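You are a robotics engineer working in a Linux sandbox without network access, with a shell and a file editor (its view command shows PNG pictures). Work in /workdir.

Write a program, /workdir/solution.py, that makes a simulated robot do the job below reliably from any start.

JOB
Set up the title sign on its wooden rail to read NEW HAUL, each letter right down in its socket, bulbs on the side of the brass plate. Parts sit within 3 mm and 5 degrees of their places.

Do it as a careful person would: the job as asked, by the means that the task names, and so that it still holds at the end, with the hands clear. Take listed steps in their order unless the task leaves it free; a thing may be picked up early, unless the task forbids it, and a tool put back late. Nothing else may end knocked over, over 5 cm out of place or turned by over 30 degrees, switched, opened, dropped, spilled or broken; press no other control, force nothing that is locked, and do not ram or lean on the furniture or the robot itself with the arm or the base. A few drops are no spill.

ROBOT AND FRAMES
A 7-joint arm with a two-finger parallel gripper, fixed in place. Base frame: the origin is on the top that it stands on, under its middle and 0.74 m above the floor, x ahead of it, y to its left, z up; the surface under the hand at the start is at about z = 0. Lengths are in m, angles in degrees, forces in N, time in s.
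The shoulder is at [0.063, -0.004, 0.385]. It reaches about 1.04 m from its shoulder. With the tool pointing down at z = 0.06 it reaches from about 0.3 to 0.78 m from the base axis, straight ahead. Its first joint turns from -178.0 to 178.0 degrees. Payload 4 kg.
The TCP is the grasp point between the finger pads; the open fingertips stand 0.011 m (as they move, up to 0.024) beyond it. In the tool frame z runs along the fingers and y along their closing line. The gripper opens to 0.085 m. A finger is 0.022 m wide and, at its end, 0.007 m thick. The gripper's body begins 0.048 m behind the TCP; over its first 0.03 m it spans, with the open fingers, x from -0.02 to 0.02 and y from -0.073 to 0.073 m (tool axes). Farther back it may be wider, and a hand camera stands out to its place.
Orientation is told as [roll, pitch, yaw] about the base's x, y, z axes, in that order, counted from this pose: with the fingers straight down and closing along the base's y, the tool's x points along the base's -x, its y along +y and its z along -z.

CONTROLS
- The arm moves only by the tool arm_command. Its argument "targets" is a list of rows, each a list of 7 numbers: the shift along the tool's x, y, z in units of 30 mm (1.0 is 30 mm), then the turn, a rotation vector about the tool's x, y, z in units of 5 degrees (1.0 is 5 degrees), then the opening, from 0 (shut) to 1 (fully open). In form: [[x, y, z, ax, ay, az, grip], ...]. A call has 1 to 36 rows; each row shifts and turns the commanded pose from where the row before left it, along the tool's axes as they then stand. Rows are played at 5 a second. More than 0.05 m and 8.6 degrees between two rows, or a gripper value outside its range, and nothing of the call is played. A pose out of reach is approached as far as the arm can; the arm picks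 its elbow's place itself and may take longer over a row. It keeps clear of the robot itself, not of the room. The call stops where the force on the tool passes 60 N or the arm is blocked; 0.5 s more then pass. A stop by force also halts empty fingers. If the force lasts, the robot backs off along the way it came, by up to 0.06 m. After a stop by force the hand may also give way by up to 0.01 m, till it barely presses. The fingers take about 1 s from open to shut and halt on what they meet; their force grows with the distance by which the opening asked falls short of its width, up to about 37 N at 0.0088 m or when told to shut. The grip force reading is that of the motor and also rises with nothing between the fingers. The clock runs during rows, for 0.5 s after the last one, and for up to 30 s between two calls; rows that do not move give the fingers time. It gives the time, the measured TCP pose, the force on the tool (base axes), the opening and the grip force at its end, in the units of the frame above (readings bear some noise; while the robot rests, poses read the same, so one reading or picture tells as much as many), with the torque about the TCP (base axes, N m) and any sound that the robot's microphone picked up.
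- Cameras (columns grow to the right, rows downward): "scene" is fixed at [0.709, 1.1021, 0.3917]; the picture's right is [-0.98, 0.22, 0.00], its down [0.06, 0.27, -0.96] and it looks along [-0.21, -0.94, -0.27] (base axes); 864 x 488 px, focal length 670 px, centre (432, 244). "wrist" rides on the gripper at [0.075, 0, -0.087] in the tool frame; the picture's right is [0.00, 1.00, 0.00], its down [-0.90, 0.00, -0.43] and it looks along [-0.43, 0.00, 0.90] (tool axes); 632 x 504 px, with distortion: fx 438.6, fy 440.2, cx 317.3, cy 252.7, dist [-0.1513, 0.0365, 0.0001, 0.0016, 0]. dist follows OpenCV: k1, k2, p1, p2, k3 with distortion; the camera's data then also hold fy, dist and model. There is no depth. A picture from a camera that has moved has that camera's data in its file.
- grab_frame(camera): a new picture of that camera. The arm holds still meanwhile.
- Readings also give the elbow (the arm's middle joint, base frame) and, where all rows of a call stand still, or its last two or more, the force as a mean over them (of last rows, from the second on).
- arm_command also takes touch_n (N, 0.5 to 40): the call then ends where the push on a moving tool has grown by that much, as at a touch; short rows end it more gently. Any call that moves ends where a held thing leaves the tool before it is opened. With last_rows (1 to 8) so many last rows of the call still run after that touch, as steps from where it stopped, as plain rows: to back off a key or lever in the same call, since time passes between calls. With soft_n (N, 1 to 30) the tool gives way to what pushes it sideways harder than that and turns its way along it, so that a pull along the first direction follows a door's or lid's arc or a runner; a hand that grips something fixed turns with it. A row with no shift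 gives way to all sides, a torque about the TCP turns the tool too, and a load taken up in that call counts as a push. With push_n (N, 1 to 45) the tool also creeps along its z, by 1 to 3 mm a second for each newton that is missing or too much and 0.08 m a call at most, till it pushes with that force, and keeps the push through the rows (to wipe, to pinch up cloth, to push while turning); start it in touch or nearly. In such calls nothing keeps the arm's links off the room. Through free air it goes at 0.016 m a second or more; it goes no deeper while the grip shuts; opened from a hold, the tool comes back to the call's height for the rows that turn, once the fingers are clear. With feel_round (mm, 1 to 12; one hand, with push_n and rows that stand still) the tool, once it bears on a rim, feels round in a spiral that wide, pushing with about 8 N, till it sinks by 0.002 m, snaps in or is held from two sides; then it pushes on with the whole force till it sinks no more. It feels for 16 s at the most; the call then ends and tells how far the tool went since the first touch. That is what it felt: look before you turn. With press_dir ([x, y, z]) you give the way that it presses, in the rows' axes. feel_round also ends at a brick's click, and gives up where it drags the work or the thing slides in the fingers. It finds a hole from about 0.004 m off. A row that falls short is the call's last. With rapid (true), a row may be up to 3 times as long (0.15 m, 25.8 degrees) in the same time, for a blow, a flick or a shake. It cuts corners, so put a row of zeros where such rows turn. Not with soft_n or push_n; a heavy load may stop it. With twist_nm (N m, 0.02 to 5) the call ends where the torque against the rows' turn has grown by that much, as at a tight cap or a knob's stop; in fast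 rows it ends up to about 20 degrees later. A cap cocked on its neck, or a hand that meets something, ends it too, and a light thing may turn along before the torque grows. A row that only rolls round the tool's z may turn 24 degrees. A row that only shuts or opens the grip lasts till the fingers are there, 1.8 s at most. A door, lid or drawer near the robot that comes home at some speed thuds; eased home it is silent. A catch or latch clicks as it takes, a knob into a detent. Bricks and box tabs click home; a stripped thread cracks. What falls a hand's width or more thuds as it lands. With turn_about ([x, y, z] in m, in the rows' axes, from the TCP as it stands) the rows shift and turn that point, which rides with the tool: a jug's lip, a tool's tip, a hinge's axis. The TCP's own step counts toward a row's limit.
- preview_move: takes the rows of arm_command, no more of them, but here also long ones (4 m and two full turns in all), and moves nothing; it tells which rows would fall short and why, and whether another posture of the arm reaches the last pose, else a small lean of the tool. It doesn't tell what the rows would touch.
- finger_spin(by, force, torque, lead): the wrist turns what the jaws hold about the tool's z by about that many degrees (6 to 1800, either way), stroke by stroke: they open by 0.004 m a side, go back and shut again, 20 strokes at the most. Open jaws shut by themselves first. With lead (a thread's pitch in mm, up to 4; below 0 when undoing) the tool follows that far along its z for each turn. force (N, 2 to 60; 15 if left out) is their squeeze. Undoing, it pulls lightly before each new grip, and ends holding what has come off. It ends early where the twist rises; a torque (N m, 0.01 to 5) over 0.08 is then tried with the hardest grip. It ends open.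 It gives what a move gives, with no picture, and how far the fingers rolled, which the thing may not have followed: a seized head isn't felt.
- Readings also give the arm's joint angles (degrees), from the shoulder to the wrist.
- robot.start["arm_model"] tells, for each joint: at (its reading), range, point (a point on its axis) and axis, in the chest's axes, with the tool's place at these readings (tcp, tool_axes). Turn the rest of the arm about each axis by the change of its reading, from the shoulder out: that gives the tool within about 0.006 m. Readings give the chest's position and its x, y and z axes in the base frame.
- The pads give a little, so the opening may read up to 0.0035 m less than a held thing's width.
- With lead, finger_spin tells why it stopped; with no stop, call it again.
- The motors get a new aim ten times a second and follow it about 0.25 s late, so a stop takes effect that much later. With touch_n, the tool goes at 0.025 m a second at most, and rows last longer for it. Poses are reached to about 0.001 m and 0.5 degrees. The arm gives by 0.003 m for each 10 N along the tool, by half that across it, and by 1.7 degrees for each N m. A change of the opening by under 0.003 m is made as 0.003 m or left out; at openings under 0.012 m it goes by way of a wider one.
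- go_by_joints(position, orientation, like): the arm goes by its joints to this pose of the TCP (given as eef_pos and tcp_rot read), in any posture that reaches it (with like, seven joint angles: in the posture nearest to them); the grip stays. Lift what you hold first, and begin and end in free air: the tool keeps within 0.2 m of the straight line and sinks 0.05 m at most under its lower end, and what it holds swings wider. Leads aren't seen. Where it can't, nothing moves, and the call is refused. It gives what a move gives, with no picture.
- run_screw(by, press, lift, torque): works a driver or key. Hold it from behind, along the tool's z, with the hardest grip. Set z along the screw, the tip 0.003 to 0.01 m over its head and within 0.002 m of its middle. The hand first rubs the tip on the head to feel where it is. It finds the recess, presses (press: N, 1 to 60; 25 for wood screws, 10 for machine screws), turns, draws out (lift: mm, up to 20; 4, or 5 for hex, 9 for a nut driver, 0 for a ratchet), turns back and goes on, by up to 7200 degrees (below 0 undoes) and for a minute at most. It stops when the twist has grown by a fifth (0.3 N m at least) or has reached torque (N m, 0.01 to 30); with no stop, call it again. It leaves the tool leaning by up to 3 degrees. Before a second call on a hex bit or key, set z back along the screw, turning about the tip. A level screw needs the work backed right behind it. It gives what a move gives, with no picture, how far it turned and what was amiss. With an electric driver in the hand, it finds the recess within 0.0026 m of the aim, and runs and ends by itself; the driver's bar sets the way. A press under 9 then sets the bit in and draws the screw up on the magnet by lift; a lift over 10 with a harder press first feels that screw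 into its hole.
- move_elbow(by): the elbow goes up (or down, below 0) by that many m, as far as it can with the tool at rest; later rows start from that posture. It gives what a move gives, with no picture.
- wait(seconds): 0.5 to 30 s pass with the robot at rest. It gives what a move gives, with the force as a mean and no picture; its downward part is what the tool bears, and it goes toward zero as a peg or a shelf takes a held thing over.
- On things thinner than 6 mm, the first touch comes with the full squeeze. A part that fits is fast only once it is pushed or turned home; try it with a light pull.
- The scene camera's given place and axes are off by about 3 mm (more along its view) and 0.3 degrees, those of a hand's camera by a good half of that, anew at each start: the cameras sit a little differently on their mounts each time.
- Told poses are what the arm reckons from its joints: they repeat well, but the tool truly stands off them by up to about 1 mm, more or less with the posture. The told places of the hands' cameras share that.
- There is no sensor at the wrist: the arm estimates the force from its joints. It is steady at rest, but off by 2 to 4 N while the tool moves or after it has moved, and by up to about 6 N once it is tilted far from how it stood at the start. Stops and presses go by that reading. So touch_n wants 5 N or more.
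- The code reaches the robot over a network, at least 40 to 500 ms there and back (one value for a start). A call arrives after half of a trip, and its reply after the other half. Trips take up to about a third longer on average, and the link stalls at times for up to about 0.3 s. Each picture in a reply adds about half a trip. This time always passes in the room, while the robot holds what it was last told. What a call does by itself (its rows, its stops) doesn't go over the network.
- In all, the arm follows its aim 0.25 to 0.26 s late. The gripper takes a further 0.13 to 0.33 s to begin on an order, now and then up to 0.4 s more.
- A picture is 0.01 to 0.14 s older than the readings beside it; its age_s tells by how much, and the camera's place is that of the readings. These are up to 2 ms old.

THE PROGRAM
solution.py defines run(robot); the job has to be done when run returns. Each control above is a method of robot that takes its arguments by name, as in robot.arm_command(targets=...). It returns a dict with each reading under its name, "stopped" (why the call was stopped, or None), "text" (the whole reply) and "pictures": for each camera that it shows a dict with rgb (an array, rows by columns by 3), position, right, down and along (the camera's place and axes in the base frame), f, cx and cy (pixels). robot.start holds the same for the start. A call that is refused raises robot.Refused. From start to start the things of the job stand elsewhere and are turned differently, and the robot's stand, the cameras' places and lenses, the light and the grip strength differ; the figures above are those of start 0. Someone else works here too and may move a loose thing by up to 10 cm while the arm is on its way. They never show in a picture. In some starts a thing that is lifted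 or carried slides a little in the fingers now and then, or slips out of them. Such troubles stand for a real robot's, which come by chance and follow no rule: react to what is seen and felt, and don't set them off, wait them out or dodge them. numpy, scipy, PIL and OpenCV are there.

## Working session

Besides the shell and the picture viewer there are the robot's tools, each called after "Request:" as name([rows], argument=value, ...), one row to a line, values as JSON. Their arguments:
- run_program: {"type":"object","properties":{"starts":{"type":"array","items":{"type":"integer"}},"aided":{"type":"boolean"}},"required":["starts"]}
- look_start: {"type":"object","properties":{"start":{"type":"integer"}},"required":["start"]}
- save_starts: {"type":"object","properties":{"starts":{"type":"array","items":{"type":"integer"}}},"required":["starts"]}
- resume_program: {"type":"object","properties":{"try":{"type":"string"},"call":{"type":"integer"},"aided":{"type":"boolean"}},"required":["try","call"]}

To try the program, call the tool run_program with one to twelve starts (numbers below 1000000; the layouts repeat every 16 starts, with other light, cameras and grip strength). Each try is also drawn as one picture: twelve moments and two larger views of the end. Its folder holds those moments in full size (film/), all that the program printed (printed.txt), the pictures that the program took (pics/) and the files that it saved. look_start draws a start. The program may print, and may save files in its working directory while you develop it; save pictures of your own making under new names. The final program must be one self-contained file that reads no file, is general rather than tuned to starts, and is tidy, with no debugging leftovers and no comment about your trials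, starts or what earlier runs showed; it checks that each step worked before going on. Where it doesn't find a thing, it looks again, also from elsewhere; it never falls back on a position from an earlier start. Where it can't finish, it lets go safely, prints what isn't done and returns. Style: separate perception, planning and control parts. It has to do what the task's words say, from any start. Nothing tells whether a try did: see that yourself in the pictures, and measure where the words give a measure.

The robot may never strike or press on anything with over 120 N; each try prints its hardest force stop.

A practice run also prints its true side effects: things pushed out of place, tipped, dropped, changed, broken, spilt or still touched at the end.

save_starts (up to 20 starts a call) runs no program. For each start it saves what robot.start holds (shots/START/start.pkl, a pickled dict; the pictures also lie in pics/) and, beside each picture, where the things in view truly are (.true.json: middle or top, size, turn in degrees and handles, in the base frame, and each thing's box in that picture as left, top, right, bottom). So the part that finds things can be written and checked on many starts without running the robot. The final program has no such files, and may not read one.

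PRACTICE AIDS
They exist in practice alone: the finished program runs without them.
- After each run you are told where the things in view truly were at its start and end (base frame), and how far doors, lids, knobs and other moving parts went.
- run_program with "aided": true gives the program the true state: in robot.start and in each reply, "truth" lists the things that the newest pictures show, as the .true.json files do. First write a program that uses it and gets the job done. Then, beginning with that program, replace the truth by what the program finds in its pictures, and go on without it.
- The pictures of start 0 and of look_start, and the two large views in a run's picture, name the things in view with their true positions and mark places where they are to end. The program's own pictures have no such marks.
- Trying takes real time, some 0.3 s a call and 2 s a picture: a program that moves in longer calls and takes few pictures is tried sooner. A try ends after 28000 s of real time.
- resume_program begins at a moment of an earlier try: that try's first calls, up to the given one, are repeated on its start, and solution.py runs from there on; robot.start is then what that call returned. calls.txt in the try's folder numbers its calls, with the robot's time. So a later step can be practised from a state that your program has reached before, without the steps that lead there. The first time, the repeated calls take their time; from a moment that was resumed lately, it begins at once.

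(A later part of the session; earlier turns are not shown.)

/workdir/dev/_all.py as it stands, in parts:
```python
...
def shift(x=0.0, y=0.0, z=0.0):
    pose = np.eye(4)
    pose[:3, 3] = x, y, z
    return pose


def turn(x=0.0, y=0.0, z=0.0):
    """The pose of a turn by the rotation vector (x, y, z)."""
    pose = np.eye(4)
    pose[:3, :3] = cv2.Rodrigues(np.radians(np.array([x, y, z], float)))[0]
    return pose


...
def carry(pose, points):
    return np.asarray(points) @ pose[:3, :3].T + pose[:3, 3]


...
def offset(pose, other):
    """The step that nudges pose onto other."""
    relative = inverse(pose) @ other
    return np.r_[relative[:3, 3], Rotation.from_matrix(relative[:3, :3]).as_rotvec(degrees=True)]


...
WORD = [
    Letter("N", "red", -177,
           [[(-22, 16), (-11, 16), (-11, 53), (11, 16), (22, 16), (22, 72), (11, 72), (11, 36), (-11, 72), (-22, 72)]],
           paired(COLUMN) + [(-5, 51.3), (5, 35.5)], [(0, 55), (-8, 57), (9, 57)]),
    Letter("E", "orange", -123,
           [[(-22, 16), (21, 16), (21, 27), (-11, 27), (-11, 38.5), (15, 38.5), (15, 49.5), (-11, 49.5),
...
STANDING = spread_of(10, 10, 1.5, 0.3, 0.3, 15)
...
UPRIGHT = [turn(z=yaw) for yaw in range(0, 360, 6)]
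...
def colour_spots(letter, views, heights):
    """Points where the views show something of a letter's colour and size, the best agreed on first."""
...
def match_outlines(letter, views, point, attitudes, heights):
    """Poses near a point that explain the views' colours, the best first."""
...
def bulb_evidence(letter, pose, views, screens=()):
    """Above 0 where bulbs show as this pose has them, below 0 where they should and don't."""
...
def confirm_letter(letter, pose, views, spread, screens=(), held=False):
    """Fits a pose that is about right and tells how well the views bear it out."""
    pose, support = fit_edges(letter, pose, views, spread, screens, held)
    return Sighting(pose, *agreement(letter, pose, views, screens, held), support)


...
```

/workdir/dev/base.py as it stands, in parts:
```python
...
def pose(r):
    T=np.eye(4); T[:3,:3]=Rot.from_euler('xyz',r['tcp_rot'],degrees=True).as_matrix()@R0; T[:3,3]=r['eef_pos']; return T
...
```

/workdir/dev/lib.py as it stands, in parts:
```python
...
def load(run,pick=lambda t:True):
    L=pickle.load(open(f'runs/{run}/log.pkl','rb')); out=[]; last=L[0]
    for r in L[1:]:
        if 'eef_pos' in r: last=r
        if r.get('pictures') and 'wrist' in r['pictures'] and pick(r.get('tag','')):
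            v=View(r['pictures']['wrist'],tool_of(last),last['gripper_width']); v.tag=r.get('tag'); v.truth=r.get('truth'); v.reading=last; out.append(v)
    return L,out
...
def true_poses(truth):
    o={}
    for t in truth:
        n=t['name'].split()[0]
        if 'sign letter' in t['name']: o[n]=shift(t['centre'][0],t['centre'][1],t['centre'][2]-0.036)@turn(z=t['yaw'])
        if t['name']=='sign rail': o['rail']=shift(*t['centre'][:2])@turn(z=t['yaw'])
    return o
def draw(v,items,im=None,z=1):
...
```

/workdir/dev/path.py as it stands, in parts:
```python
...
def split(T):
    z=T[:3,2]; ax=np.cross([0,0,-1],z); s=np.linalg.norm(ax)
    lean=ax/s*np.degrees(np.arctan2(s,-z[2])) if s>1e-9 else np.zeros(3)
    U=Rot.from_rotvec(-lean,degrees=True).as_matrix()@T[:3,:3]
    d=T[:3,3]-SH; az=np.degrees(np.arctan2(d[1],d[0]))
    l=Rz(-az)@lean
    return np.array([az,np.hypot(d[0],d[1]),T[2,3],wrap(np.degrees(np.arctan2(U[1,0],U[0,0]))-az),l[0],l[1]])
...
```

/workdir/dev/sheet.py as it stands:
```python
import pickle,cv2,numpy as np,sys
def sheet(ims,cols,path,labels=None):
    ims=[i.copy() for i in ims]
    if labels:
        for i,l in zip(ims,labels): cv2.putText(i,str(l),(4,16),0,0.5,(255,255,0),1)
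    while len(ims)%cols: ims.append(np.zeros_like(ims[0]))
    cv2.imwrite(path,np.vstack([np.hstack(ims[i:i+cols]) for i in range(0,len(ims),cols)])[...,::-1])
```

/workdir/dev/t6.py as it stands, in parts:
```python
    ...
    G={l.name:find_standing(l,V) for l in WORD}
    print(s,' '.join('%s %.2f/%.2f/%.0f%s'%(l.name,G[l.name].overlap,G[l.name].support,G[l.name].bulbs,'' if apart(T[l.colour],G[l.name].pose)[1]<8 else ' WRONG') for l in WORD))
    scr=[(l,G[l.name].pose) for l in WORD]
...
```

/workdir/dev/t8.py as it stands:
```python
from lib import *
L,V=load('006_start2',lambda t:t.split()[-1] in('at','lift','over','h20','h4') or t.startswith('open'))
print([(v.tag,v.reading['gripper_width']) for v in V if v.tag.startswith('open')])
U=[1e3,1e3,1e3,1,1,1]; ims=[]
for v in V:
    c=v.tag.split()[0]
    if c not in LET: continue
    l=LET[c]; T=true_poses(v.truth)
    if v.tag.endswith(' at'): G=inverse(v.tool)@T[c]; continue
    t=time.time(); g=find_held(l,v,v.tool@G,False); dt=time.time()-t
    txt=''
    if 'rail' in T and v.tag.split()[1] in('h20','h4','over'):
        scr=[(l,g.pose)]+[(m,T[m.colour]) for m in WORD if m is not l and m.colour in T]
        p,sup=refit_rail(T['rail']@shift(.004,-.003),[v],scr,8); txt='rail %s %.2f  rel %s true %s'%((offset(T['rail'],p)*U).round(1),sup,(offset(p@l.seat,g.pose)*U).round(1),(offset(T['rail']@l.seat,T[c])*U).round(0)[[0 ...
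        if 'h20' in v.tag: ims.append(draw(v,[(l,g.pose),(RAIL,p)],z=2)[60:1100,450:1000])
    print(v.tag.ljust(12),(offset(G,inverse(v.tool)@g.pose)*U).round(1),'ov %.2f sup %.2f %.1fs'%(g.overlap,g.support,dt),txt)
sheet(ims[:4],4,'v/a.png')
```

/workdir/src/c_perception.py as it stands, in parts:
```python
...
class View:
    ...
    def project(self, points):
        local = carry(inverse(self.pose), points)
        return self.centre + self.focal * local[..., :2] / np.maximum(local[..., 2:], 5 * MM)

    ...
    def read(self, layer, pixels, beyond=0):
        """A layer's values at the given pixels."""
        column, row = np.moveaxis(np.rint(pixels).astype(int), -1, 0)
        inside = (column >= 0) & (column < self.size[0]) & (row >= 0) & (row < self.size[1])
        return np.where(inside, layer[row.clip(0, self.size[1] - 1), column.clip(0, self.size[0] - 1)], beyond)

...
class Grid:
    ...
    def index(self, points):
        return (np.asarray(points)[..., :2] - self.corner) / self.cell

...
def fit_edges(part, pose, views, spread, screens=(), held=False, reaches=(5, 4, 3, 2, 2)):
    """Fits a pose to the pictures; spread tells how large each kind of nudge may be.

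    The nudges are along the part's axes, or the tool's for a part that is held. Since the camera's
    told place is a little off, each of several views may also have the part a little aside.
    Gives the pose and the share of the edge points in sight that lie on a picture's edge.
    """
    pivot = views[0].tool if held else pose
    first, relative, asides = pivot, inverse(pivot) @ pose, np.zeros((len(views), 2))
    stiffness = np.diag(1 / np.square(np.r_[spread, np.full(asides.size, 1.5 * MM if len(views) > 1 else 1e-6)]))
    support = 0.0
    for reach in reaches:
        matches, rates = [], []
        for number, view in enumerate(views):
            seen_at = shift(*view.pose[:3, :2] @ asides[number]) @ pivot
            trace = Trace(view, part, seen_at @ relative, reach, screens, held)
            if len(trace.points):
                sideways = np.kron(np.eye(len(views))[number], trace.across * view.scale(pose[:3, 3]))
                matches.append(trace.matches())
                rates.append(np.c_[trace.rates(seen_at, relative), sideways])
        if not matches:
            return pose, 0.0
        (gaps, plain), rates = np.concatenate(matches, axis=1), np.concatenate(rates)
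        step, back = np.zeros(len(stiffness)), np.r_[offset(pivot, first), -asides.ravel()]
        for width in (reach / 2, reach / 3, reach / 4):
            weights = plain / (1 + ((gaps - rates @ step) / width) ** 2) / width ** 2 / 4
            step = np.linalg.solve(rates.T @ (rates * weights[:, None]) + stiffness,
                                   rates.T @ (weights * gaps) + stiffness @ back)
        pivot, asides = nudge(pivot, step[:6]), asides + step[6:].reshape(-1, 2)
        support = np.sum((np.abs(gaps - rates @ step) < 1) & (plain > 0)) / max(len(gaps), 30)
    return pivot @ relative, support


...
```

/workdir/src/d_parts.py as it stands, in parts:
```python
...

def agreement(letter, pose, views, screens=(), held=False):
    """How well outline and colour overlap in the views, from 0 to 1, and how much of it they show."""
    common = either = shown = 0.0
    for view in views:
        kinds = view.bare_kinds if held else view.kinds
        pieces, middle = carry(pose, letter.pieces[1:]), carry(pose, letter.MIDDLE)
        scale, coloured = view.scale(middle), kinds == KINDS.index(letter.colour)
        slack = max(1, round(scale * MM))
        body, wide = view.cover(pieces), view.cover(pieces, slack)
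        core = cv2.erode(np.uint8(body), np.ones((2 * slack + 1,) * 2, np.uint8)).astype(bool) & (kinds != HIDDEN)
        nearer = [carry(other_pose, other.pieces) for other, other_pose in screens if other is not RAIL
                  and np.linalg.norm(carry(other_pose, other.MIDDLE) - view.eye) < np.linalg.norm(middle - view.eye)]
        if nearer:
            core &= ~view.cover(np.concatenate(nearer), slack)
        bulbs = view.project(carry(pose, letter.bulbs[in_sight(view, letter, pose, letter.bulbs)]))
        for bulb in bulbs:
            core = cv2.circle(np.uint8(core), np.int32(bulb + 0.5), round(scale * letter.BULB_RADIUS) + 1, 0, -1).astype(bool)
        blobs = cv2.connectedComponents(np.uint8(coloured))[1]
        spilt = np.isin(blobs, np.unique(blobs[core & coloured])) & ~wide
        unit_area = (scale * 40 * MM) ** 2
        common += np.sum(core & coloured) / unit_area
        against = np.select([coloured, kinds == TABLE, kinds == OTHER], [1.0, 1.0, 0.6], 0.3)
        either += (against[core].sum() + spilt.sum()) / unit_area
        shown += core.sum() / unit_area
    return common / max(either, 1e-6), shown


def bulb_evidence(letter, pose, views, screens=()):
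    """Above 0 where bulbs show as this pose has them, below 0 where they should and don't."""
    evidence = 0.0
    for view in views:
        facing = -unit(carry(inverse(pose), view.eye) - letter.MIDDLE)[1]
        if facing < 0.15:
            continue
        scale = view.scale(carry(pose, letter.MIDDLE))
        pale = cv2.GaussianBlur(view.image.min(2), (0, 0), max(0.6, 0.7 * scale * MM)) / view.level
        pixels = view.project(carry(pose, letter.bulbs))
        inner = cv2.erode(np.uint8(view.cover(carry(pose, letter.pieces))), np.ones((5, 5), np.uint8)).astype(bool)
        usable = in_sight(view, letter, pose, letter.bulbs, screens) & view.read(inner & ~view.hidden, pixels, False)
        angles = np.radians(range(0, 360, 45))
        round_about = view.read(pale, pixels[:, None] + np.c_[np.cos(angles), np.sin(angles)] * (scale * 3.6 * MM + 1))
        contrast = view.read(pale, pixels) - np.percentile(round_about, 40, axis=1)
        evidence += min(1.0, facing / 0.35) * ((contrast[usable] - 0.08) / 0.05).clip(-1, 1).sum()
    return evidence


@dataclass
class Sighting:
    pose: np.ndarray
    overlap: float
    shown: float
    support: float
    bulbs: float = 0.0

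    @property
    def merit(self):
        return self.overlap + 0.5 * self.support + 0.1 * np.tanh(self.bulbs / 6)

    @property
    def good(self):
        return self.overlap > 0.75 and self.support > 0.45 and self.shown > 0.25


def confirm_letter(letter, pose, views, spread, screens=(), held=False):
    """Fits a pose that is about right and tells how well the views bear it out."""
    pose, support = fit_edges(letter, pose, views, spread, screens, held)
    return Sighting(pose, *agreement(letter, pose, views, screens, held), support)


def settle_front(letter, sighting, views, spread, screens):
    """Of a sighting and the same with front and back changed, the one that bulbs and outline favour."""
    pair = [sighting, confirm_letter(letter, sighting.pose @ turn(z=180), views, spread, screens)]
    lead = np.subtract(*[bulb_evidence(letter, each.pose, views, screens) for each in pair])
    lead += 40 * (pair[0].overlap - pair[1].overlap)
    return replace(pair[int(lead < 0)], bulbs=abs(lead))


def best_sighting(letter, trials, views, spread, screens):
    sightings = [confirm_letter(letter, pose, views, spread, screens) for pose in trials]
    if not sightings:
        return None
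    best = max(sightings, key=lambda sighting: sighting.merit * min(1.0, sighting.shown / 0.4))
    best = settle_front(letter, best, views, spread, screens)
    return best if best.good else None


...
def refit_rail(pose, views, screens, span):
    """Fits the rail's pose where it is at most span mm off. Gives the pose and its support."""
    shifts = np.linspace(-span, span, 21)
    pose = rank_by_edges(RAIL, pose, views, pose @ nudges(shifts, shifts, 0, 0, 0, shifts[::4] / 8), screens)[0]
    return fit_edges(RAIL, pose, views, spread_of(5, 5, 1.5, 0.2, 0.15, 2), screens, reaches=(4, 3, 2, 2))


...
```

View /workdir/v/a.png

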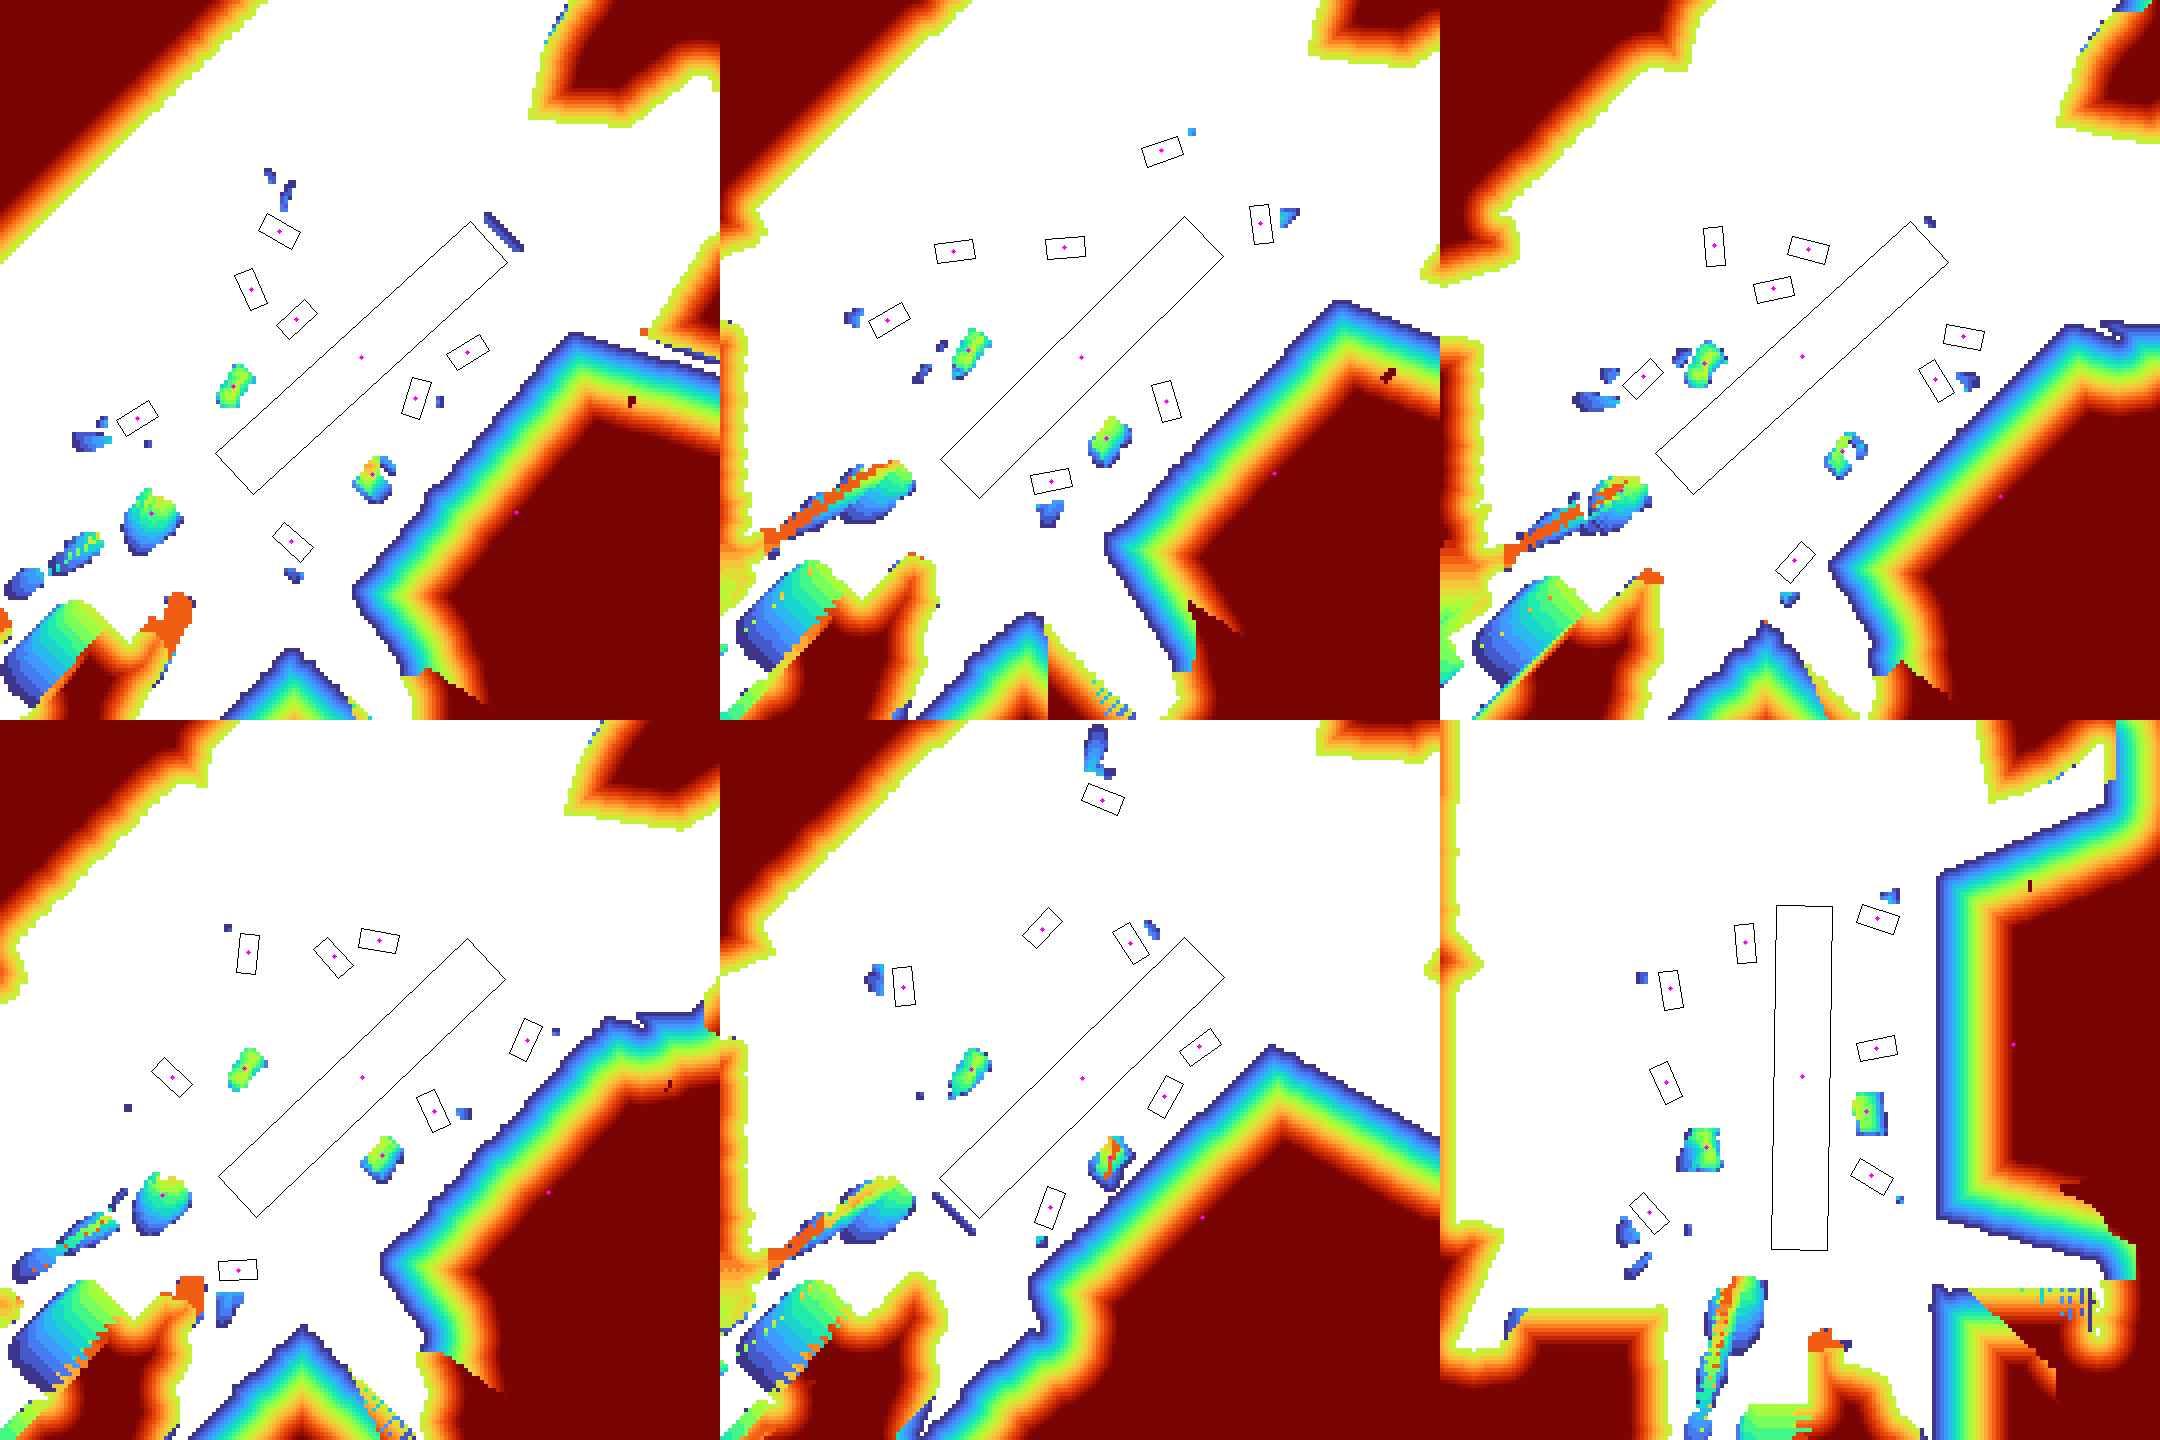

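```bash
cd /workdir && cat > dev/t12.py <<'E'
from lib import *
L,V=load('009_start9'); T={}
for v in V: T.update(true_poses(v.truth))
l=WORD[0]; ims=[]
t=match_outlines(l,V,colour_spots(l,V,[0.045])[0],UPRIGHT,[0.0])[0]
s=confirm_letter(l,t,V,STANDING); s2=confirm_letter(l,s.pose@turn(z=180),V,STANDING); s3=confirm_letter(l,T['red'],V,STANDING)
for g in (s,s2,s3):
    print((offset(T['red'],g.pose)*[1e3,1e3,1e3,1,1,1]).round(1),g.overlap,g.support,bulb_evidence(l,g.pose,V))
    for v in V:
        c=np.int32(v.project(carry(g.pose,l.MIDDLE))*4); im=np.pad(draw(v,[(l,g.pose)],z=4),((400,400),(400,400),(0,0)))
        ims.append(im[c[1]+400-150:c[1]+550,c[0]+250:c[0]+550])
sheet(ims,3,'v/b.png')
E
python dev/t12.py
```

```text
[ 0.5  0.7 -0.3  0.1 -0.   3.3] 0.8210304489177774 0.8191489361702128 -2.952704429626465
[   0.6    0.7   -0.5    0.1    0.3 -177.5] 0.7641850421099345 0.7326732673267327 0.0
[ 0.2 -0.3 -0.1  0.1 -0.1 -0.9] 0.8327453354631852 0.9183673469387755 -9.238334655761719
```

View /workdir/v/b.png

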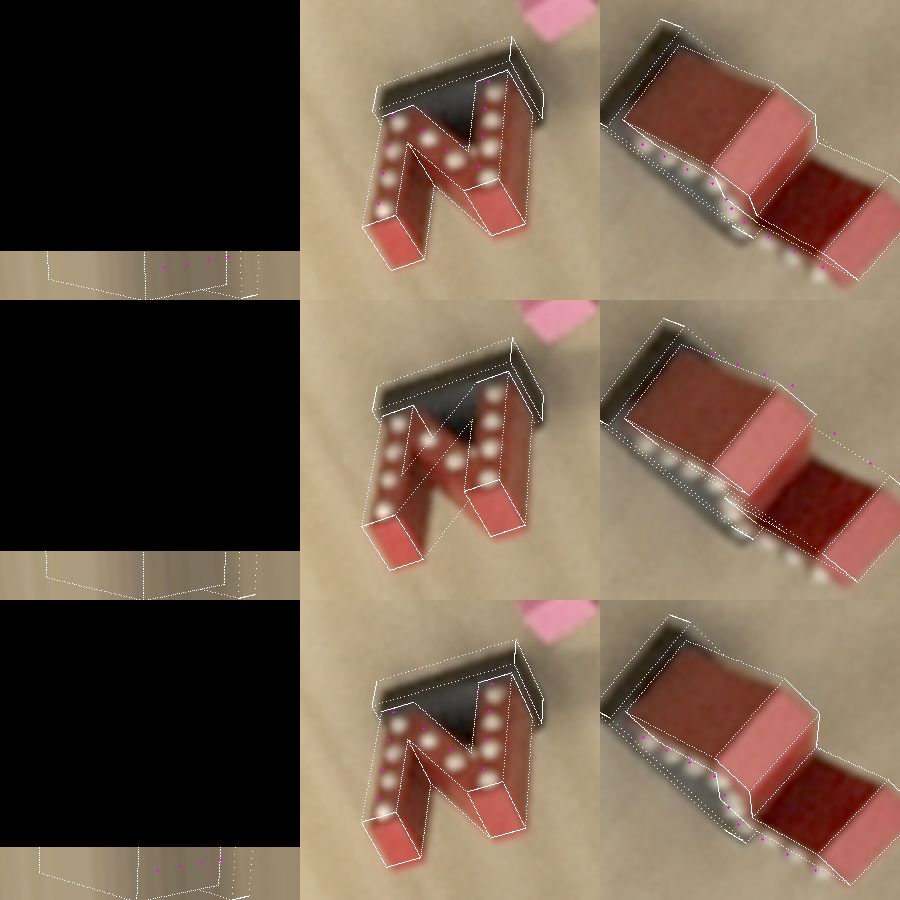

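```bash
cd /workdir && python - <<'E'
p='src/c_perception.py'; s=open(p).read()
s=s.replace('''    Gives the pose and the share of the edge points in sight that lie on a picture's edge.
''','''    Gives the pose, the share of the edge points in sight that lie on a picture's edge,
    and each view paired with the pose as it has it.
''')
s=s.replace('''            return pose, 0.0
''','''            break
''')
s=s.replace('''    return pivot @ relative, support
''','''    pose = pivot @ relative
    return pose, support, [(view, shift(*view.pose[:3, :2] @ aside) @ pose) for view, aside in zip(views, asides)]
''')
open(p,'w').write(s)
p='src/d_parts.py'; s=open(p).read()
s=s.replace('''def agreement(letter, pose, views, screens=(), held=False):
    """How well outline and colour overlap in the views, from 0 to 1, and how much of it they show."""
    common = either = shown = 0.0
    for view in views:
''','''def agreement(letter, showings, screens, held):
    """How well outline and colour overlap in (view, pose) pairs, from 0 to 1, and how much of it they show."""
    common = either = shown = 0.0
    for view, pose in showings:
''')
s=s.replace('''def bulb_evidence(letter, pose, views, screens=()):
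    """Above 0 where bulbs show as this pose has them, below 0 where they should and don't."""
    evidence = 0.0
    for view in views:
''','''def bulb_evidence(letter, showings, screens):
    """Above 0 where bulbs show as (view, pose) pairs have them, below 0 where they should and don't."""
    evidence = 0.0
    for view, pose in showings:
''')
a=s.index('@dataclass\nclass Sighting'); b=s.index('def best_sighting')
s=s[:a]+'''@dataclass
class Sighting:
    """A letter's pose and how well pictures bear it out; lead is that over the pose with front and back changed."""
    pose: np.ndarray
    overlap: float
    shown: float
    support: float
    bulbs: float
    lead: float = 0.0

    @property
    def merit(self):
        return self.overlap + 0.5 * self.support + 0.05 * np.tanh(self.bulbs / 6)

    @property
    def good(self):
        return self.overlap > 0.75 and self.support > 0.55 and self.shown > 0.25


def confirm_letter(letter, pose, views, spread, screens=(), held=False):
    """Fits a pose that is about right. Gives a sighting."""
    pose, support, showings = fit_edges(letter, pose, views, spread, screens, held)
    return Sighting(pose, *agreement(letter, showings, screens, held), support, bulb_evidence(letter, showings, screens))


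def settle_front(letter, sighting, views, spread, screens):
    """Of a sighting and the same with front and back changed, the one that bulbs and outline favour."""
    other = confirm_letter(letter, sighting.pose @ turn(z=180), views, spread, screens)
    lead = sighting.bulbs - other.bulbs + 40 * (sighting.overlap - other.overlap)
    return replace(sighting if lead >= 0 else other, lead=abs(lead))


'''+s[b:]
s=s.replace("screens, reaches=(4, 3, 2, 2))","screens, reaches=(4, 3, 2, 2))[:2]")
open(p,'w').write(s)
E
sed -i 's/G\[l.name\].bulbs/G[l.name].lead/' dev/t6.py; python dev/t6.py; python dev/t8.py
```

```text
0 N 0.95/0.93/12 E 0.96/0.89/17 W 0.97/0.95/15 H 1.00/0.97/13 A 1.00/0.97/7 U 0.90/0.92/14 L 0.96/0.96/20
   rail [-0.3  0.4 -0.5  0.1  0.   0.3] 0.9425162689804772 1.3940647 0.06723307 1.1s
   0.2s
1 N 0.93/0.95/16 E 0.95/0.97/11 W 1.00/0.96/8 H 0.99/0.83/19 A 0.99/0.96/15 U 0.98/0.94/9 L 0.99/0.92/17
   rail [ 0.1  1.3 -1.3  0.2 -0.1 -0.3] 0.9433368310598111 1.8039029 0.052336473 1.1s
   0.2s
8 N 0.89/0.96/15 E 0.94/0.98/3 W 0.99/0.95/15 H 1.00/0.94/13 A 1.00/0.93/6 U 0.95/0.96/9 L 0.99/0.97/18
   rail [1.6 0.4 1.3 0.1 0.  0.3] 0.9528585757271816 1.8509252 0.017194131 1.2s
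   0.3s
9 N 0.84/0.82/11 E 0.91/0.99/15 W 1.00/0.96/11 H 0.99/0.98/18 A 0.99/0.88/14 U 0.96/0.98/11 L 0.97/0.94/25
   rail [ 0.3  0.1 -4.   0.1 -0.  -0.3] 0.9216799091940976 1.7291514 0.102873646 1.1s
   0.3s
13 N 0.93/0.93/22 E 0.98/0.98/13 W 0.96/0.92/17 H 1.00/0.97/5 A 0.99/0.87/10 U 0.94/0.96/16 L 0.98/0.98/24
   rail [-0.5 -0.8  2.1  0.2 -0.  -0.4] 0.8995771670190275 1.4661477 0.07086459 1.1s
   0.2s
15 N 0.87/0.83/27 E 0.97/0.85/10 W 0.99/0.92/11 H 1.00/0.90/7 A 0.97/0.81/19 U 0.93/0.95/13 L 0.98/0.89/27
   rail [ 1.4 -0.2 -0.1  0.1 -0.1  0.1] 0.9151982378854625 1.7208476 0.057021953 1.2s
   0.2s
[('open 1', 0.0852), ('open 0.7', 0.0591), ('open 0.5', 0.0423), ('open 0.35', 0.0303), ('open 0.2', 0.0171), ('open 0', 0.0)]
red lift     [ 1.   0.2 -1.2  0.  -0.6  0. ] ov 0.85 sup 0.48 0.4s 
red over     [ 2.5 -0.3 -3.5  0.1 -2.6  0.1] ov 0.92 sup 0.95 0.3s rail [ 1.4 -0.9 -2.   0.  -0.  -0.1] 0.91  rel [-0.5  2.9 92.7 -0.3 -2.9 -0.4] true [-2.  2. 92.  0.]
red h20      [ 2.5 -0.2 -3.4  0.1 -2.6  0. ] ov 0.94 sup 0.88 0.3s rail [ 1.6 -0.2 -0.7  0.  -0.  -0.1] 0.88  rel [-1.6  1.6 21.5 -0.3 -3.  -0.4] true [-3.  1. 22.  0.]
red h4       [ 2.5 -0.1 -3.1  0.2 -2.5  0.1] ov 0.96 sup 0.91 0.3s rail [ 1.1 -0.4 -1.7  0.  -0.1 -0. ] 0.93  rel [-0.2  0.7  6.2 -0.1 -3.1 -0.2] true [-1. -0.  6.  0.]
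orange lift  [ 1.3  0.9 -1.2 -0.1 -0.   0. ] ov 0.89 sup 0.91 0.3s 
orange over  [ 0.9  0.6 -1.4 -0.1 -0.2  0. ] ov 0.87 sup 0.91 0.3s rail [ 0.4 -0.3 -1.3 -0.  -0.  -0. ] 0.94  rel [ -1.2   1.7 102.5   0.3  -0.4   0. ] true [ -1.   1. 103.   0.]
orange h20   [ 0.8  0.8 -1.7 -0.1 -0.2  0. ] ov 0.87 sup 0.86 0.3s rail [ 0.2 -0.1 -1.6  0.  -0.   0. ] 0.99  rel [-1.2  0.2 32.4 -0.3 -0.1  0. ] true [-1. -1. 32.  0.]
orange h4    [ 1.1  0.9 -1.3 -0.2 -0.2  0. ] ov 0.87 sup 0.83 0.3s rail [ 0.4 -0.  -1.5  0.  -0.  -0.1] 0.94  rel [-0.4  1.4 15.7  0.  -0.5  0.1] true [-1.  1. 16.  0.]
yellow lift  [-0.3  0.4 -7.3  0.2  1.9 -0.3] ov 0.95 sup 0.87 0.3s 
yellow over  [ -1.8   1.1 -12.3   0.3   5.2   0. ] ov 0.95 sup 0.91 0.2s rail [ 0.8  0.  -1.3 -0.  -0.   0.1] 0.82  rel [-3.3  0.9 92.   0.1  5.7 -0.1] true [ 0.  1. 92.  0.]
yellow h20   [ -1.7   1.1 -12.1   0.1   5.1  -0.1] ov 0.96 sup 0.94 0.3s rail [ 0.5  0.3 -1.3  0.  -0.   0.1] 0.98  rel [-3.6  0.5 21.6 -0.4  5.4  0.3] true [-0.  0. 22.  0.]
yellow h4    [ -1.9   1.1 -11.7   0.3   5.4  -0.3] ov 0.97 sup 0.95 0.4s rail [ 0.3  0.1 -1.3  0.  -0.   0.1] 0.97  rel [-5.   0.7  9.6 -0.2  6.3 -0.4] true [-2.  0.  9.  0.]
green lift   [ 1.4  1.5 -2.  -0.2 -0.5 -0.2] ov 0.92 sup 0.88 0.4s 
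green over   [ 0.9  1.5 -2.  -0.1 -0.6 -0.5] ov 0.91 sup 0.82 0.3s rail [ 0.7  0.3 -1.2 -0.   0.  -0.2] 0.93  rel [ -2.   -2.7 100.   -0.3  -0.9  -0.4] true [ -2.  -3. 101.   0.]
green h20    [ 0.9  1.2 -2.  -0.3 -0.5 -0.1] ov 0.92 sup 0.83 0.4s rail [ 0.5  0.4 -1.6 -0.  -0.  -0.3] 0.98  rel [-2.  -3.  30.8 -0.7 -1.   0.6] true [-2. -3. 31.  0.]
green h4     [ 1.   1.1 -1.7 -0.4 -0.3 -0. ] ov 0.92 sup 0.82 0.3s rail [ 0.6  0.5 -1.  -0.2 -0.  -0.3] 0.92  rel [-2.2 -3.5 14.8 -0.7 -0.4  0.2] true [-2. -3. 15.  0.]
teal lift    [ 0.5  0.5 -6.4 -0.1  0.4  0.1] ov 1.00 sup 0.95 0.3s 
teal over    [ 0.3  0.4 -8.7 -0.1 -1.4 -0.1] ov 1.00 sup 0.92 0.3s rail [ 0.6  0.5 -1.8 -0.   0.  -0.3] 0.94  rel [-2.7 -2.3 95.6  0.  -1.3  0.1] true [-2. -3. 97.  0.]
teal h20     [ 0.5  0.7 -7.5 -0.2 -1.1 -0.1] ov 1.00 sup 0.88 0.3s rail [ 0.7  0.8 -1.1  0.   0.  -0.3] 0.84  rel [-3.6 -2.2 25.7 -0.1 -1.   0.1] true [-4. -3. 27.  0.]
teal h4      [ 0.6  0.7 -8.4 -0.  -1.4 -0. ] ov 1.00 sup 0.87 0.3s rail [ 0.7  1.  -1.2 -0.   0.  -0.4] 0.86  rel [-3.6 -2.8 10.  -0.  -0.9  0.7] true [-4. -3. 12.  0.]
blue lift    [ 0.9 -0.1 -1.4 -0.3 -0.  -0.4] ov 0.93 sup 0.92 0.2s 
blue over    [ 0.8  0.2 -1.5 -0.6 -0.7 -0.5] ov 0.98 sup 0.82 0.2s rail [ 1.   0.2 -0.9 -0.   0.  -0.2] 0.88  rel [ -2.7  -1.4 102.   -0.1  -1.2  -0.2] true [ -3.  -2. 103.   0.]
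blue h20     [ 0.7  0.7 -2.  -0.3 -0.7 -0.5] ov 0.98 sup 0.80 0.2s rail [ 0.8  0.3 -1.2 -0.   0.  -0.2] 0.98  rel [-2.4 -2.6 31.9  0.  -1.2 -0.4] true [-3. -4. 33.  0.]
blue h4      [ 0.6  0.7 -1.6 -0.3 -0.7 -0.6] ov 0.98 sup 0.77 0.2s rail [ 0.9  0.7 -1.1 -0.   0.  -0.3] 1.00  rel [-2.  -1.4 15.8 -0.  -1.3 -0.3] true [-3. -2. 16.  0.]
purple lift  [ 1.7  0.5 -2.  -0.5 -1.1 -0.4] ov 0.94 sup 0.94 0.2s 
purple over  [ 1.4  0.7 -0.2  0.   0.1 -0.1] ov 0.99 sup 0.87 0.2s rail [ 1.7  1.2 -0.5 -0.   0.  -0.7] 0.82  rel [ -1.8  -0.8 103.4  -0.2   0.2   0.8] true [ -1.  -2. 103.   0.]
purple h20   [ 1.   1.2  0.5  0.1  0.4 -0.1] ov 1.00 sup 0.83 0.2s rail [ 1.5  1.8 -1.6 -0.  -0.  -0.7] 0.71  rel [-1.3 -0.6 34.4  0.4  0.3  0.9] true [-1. -2. 33.  0.]
purple h4    [ 1.3  0.6 -0.4  0.  -0.2 -0.1] ov 1.00 sup 0.81 0.2s rail [ 1.5  1.5 -1.6 -0.  -0.1 -0.7] 0.75  rel [-2.4 -0.3 17.7  0.   0.1  0.8] true [-2. -1. 17.  0.]
```

```bash
cd /workdir && python - <<'E'
import pickle,glob,collections,re
for f in sorted(glob.glob('runs/*/log.pkl')):
    L=pickle.load(open(f,'rb')); c=collections.Counter(); tx={}
    for r in L:
        if 'stopped' in r and r['stopped']: c[re.sub(r'[\d.]+','#',str(r['stopped']))]+=1
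        t=r.get('text','')
        first=re.sub(r'-?[\d.]+','#',t.split('\n')[0])[:200]
        tx[first]=t
    print(f,c)
    if '005' in f or '007' in f or '003' in f:
        for k in tx: print('    ',k)
print(L[3]['text'])
E
```

```text
runs/003_start6/log.pkl Counter()
     clock: #
     taken
runs/004_start2/log.pkl Counter()
runs/005_start2/log.pkl Counter()
     clock: #
     taken
runs/006_start2/log.pkl Counter({"stopped in row #: the force on the tool changed by as much as was asked; the commanded pose now lies on the row's line, as far along as the tool got": 7, 'stopped in row #: it sank and bears again, or is held from two sides; the commanded pose is now the measured one': 5})
runs/009_start0/log.pkl Counter()
runs/009_start1/log.pkl Counter()
runs/009_start13/log.pkl Counter()
runs/009_start15/log.pkl Counter()
runs/009_start8/log.pkl Counter()
runs/009_start9/log.pkl Counter()
clock: 5.3
eef_pos: [0.5088, 0.2499, 0.3975]
tcp_rot: [0.1, -10.1, -31.6]
wrist_force: [-0.1, 1.2, -0.3]
mean force: [-0.03, 1.25, -0.27]
moment: [-0.14, 0.13, 0.08]
gripper_width: 0.0852
grip_force: 0.1
joint angles: [39.3, 25.4, 7.8, 76.2, 5.9, 74.2, 114.6]
elbow: [0.2041, 0.1109, 0.7651]
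chest position: [-0.0001, 0.0001, 0.385]
chest axes: [[1.0, 0.0, 0.0], [0.0, 1.0, 0.0], [0.0, 0.0, 1.0]]
```

```bash
cd /workdir && python - <<'E'
import pickle,glob,collections,re
L=pickle.load(open('runs/006_start2/log.pkl','rb'))
n=0
for i,r in enumerate(L):
    if 'eef_pos' in r and r.get('tag','').split()[:1] in (['red'],['orange'],[]) and 15<i<75: print(i,r.get('tag'),r['clock'],r['eef_pos'],r['tcp_rot'],r['wrist_force'],r['gripper_width'],r['grip_force'],(r['stopped'] or '')[:40])
for r in L:
    if r.get('stopped'): print(r['text']); break
for f in ('003_start6','007_start4','005_start2'):
  for r in pickle.load(open(f'runs/{f}/log.pkl','rb')):
    ls=[l for l in r.get('text','').split('\n') if not re.match(r'(clock|eef_pos|tcp_rot|wrist_force|mean force|moment|gripper_width|grip_force|joint angles|elbow|chest|taken)',l)]
    if ls and ls!=['']: print(f,ls)
E
```

```text
28 red above 34.3 [0.2867, 0.0121, 0.175] [-0.1, -0.2, -157.3] [-0.3, 1.8, 0.4] 0.0429 0.1 
29 red above 35.6 [0.2872, 0.0122, 0.1754] [0.0, -0.2, -157.2] [0.4, 1.8, 0.4] 0.0429 0.0 
31  41.8 [0.2897, 0.0114, 0.1051] [-0.2, -0.1, -157.2] [0.4, 0.6, 0.4] 0.0429 0.1 
32 red pre 43.1 [0.2898, 0.0114, 0.1051] [-0.4, -0.5, -157.2] [0.2, 0.3, 0.4] 0.0429 0.0 
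34 red down 44.4 [0.2898, 0.0113, 0.1052] [-0.4, -0.5, -157.2] [0.2, 0.3, 0.4] 0.0429 0.1 
37 red at 47.8 [0.2913, 0.0108, 0.063] [-0.3, -0.5, -156.6] [-0.3, 0.3, 0.9] 0.0429 0.1 
39 red shut 49.8 [0.2912, 0.0108, 0.063] [-0.3, -0.5, -156.6] [-0.3, 0.3, 0.9] 0.018 32.4 
40 red shut 51.0 [0.2912, 0.0108, 0.063] [-0.3, -0.5, -156.6] [-0.3, 0.3, 0.9] 0.018 32.9 
43 red lift 54.1 [0.2877, 0.012, 0.1752] [0.2, 0.0, -157.0] [-0.1, 0.6, 0.0] 0.018 33.0 
45 red over 60.3 [0.6566, 0.218, 0.1761] [0.1, -0.1, 43.9] [0.0, -0.5, 1.3] 0.018 33.4 
46 red over 61.6 [0.6557, 0.2183, 0.1751] [0.1, -0.1, 43.9] [-0.7, 0.1, 0.7] 0.018 32.8 
48  63.2 [0.656, 0.2197, 0.1051] [0.0, -0.2, 43.9] [-0.2, -0.4, 2.0] 0.018 32.9 
49 red h20 64.4 [0.6559, 0.2194, 0.1052] [0.1, -0.1, 43.9] [-0.4, -0.2, 0.8] 0.018 33.0 
53 red h4 68.1 [0.6544, 0.22, 0.0884] [0.0, 0.1, 44.1] [-2.1, -2.1, 0.3] 0.018 32.9 
55 red ins 70.0 [0.6541, 0.2195, 0.0842] [-0.1, 0.1, 44.2] [-2.5, -1.7, 3.4] 0.018 32.3 stopped in row 4: the force on the tool 
56 red ins 71.2 [0.6543, 0.2196, 0.0842] [0.0, 0.2, 44.2] [-3.7, -1.9, 4.0] 0.018 32.4 
59 red feel 90.2 [0.6519, 0.218, 0.0825] [-0.2, -1.2, 45.2] [-2.0, 2.6, 8.2] 0.018 33.3 
62  93.6 [0.6507, 0.2149, 0.166] [-0.1, -0.5, 44.2] [0.0, -0.3, -0.5] 0.0381 0.1 
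63 red done 94.8 [0.6511, 0.2153, 0.1664] [-0.1, -0.5, 44.2] [-0.1, -0.5, 0.5] 0.0381 0.1 
65 orange above 97.8 [0.4424, 0.2522, 0.1758] [-0.2, -11.6, 88.0] [0.0, -0.3, 0.7] 0.042 0.1 
66 orange above 99.1 [0.4425, 0.2525, 0.175] [0.0, -11.6, 88.0] [-0.1, -0.3, 0.6] 0.042 0.0 
68  100.6 [0.4413, 0.2528, 0.1053] [0.1, -12.1, 88.0] [-0.8, 0.3, 1.1] 0.042 0.0 
69 orange pre 101.9 [0.4418, 0.2532, 0.1055] [0.0, -12.1, 88.0] [-0.9, 0.3, 1.1] 0.042 0.1 
71 orange down 105.2 [0.4418, 0.2526, 0.0545] [0.0, -12.1, 88.0] [-0.6, -1.2, 0.3] 0.042 0.1 
74 orange at 108.4 [0.4418, 0.2526, 0.0548] [0.0, -12.1, 88.0] [-0.6, -1.1, 0.3] 0.042 0.1 
clock: 70.0
eef_pos: [0.6541, 0.2195, 0.0842]
tcp_rot: [-0.1, 0.1, 44.2]
wrist_force: [-2.5, -1.7, 3.4]
moment: [-0.08, 0.38, 0.05]
gripper_width: 0.018
grip_force: 32.3
joint angles: [8.7, 66.8, -27.7, 60.8, 30.1, 59.0, -172.9]
elbow: [0.442, 0.0521, 0.5539]
joints allow a turn about the tool's z of: [40.0, -360.0]
chest position: [-0.0001, 0.0001, 0.3848]
chest axes: [[1.0, 0.0, 0.0], [0.0, 1.0, 0.0], [0.0, 0.0, 1.0]]
stopped in row 4: the force on the tool changed by as much as was asked; the commanded pose now lies on the row's line, as far along as the tool got
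003_start6 ["joints allow a turn about the tool's z of: [350.0, -130.0]"]
003_start6 ["joints allow a turn about the tool's z of: [260.0, -220.0]"]
003_start6 ["joints allow a turn about the tool's z of: [260.0, -220.0]"]
003_start6 ["joints allow a turn about the tool's z of: [260.0, -220.0]"]
003_start6 ["joints allow a turn about the tool's z of: [110.0, -330.0]"]
003_start6 ["joints allow a turn about the tool's z of: [110.0, -330.0]"]Traceback (most recent call last):
  File "<stdin>", line 9, in <module>
FileNotFoundError: [Errno 2] No such file or directory: 'runs/007_start4/log.pkl'
```

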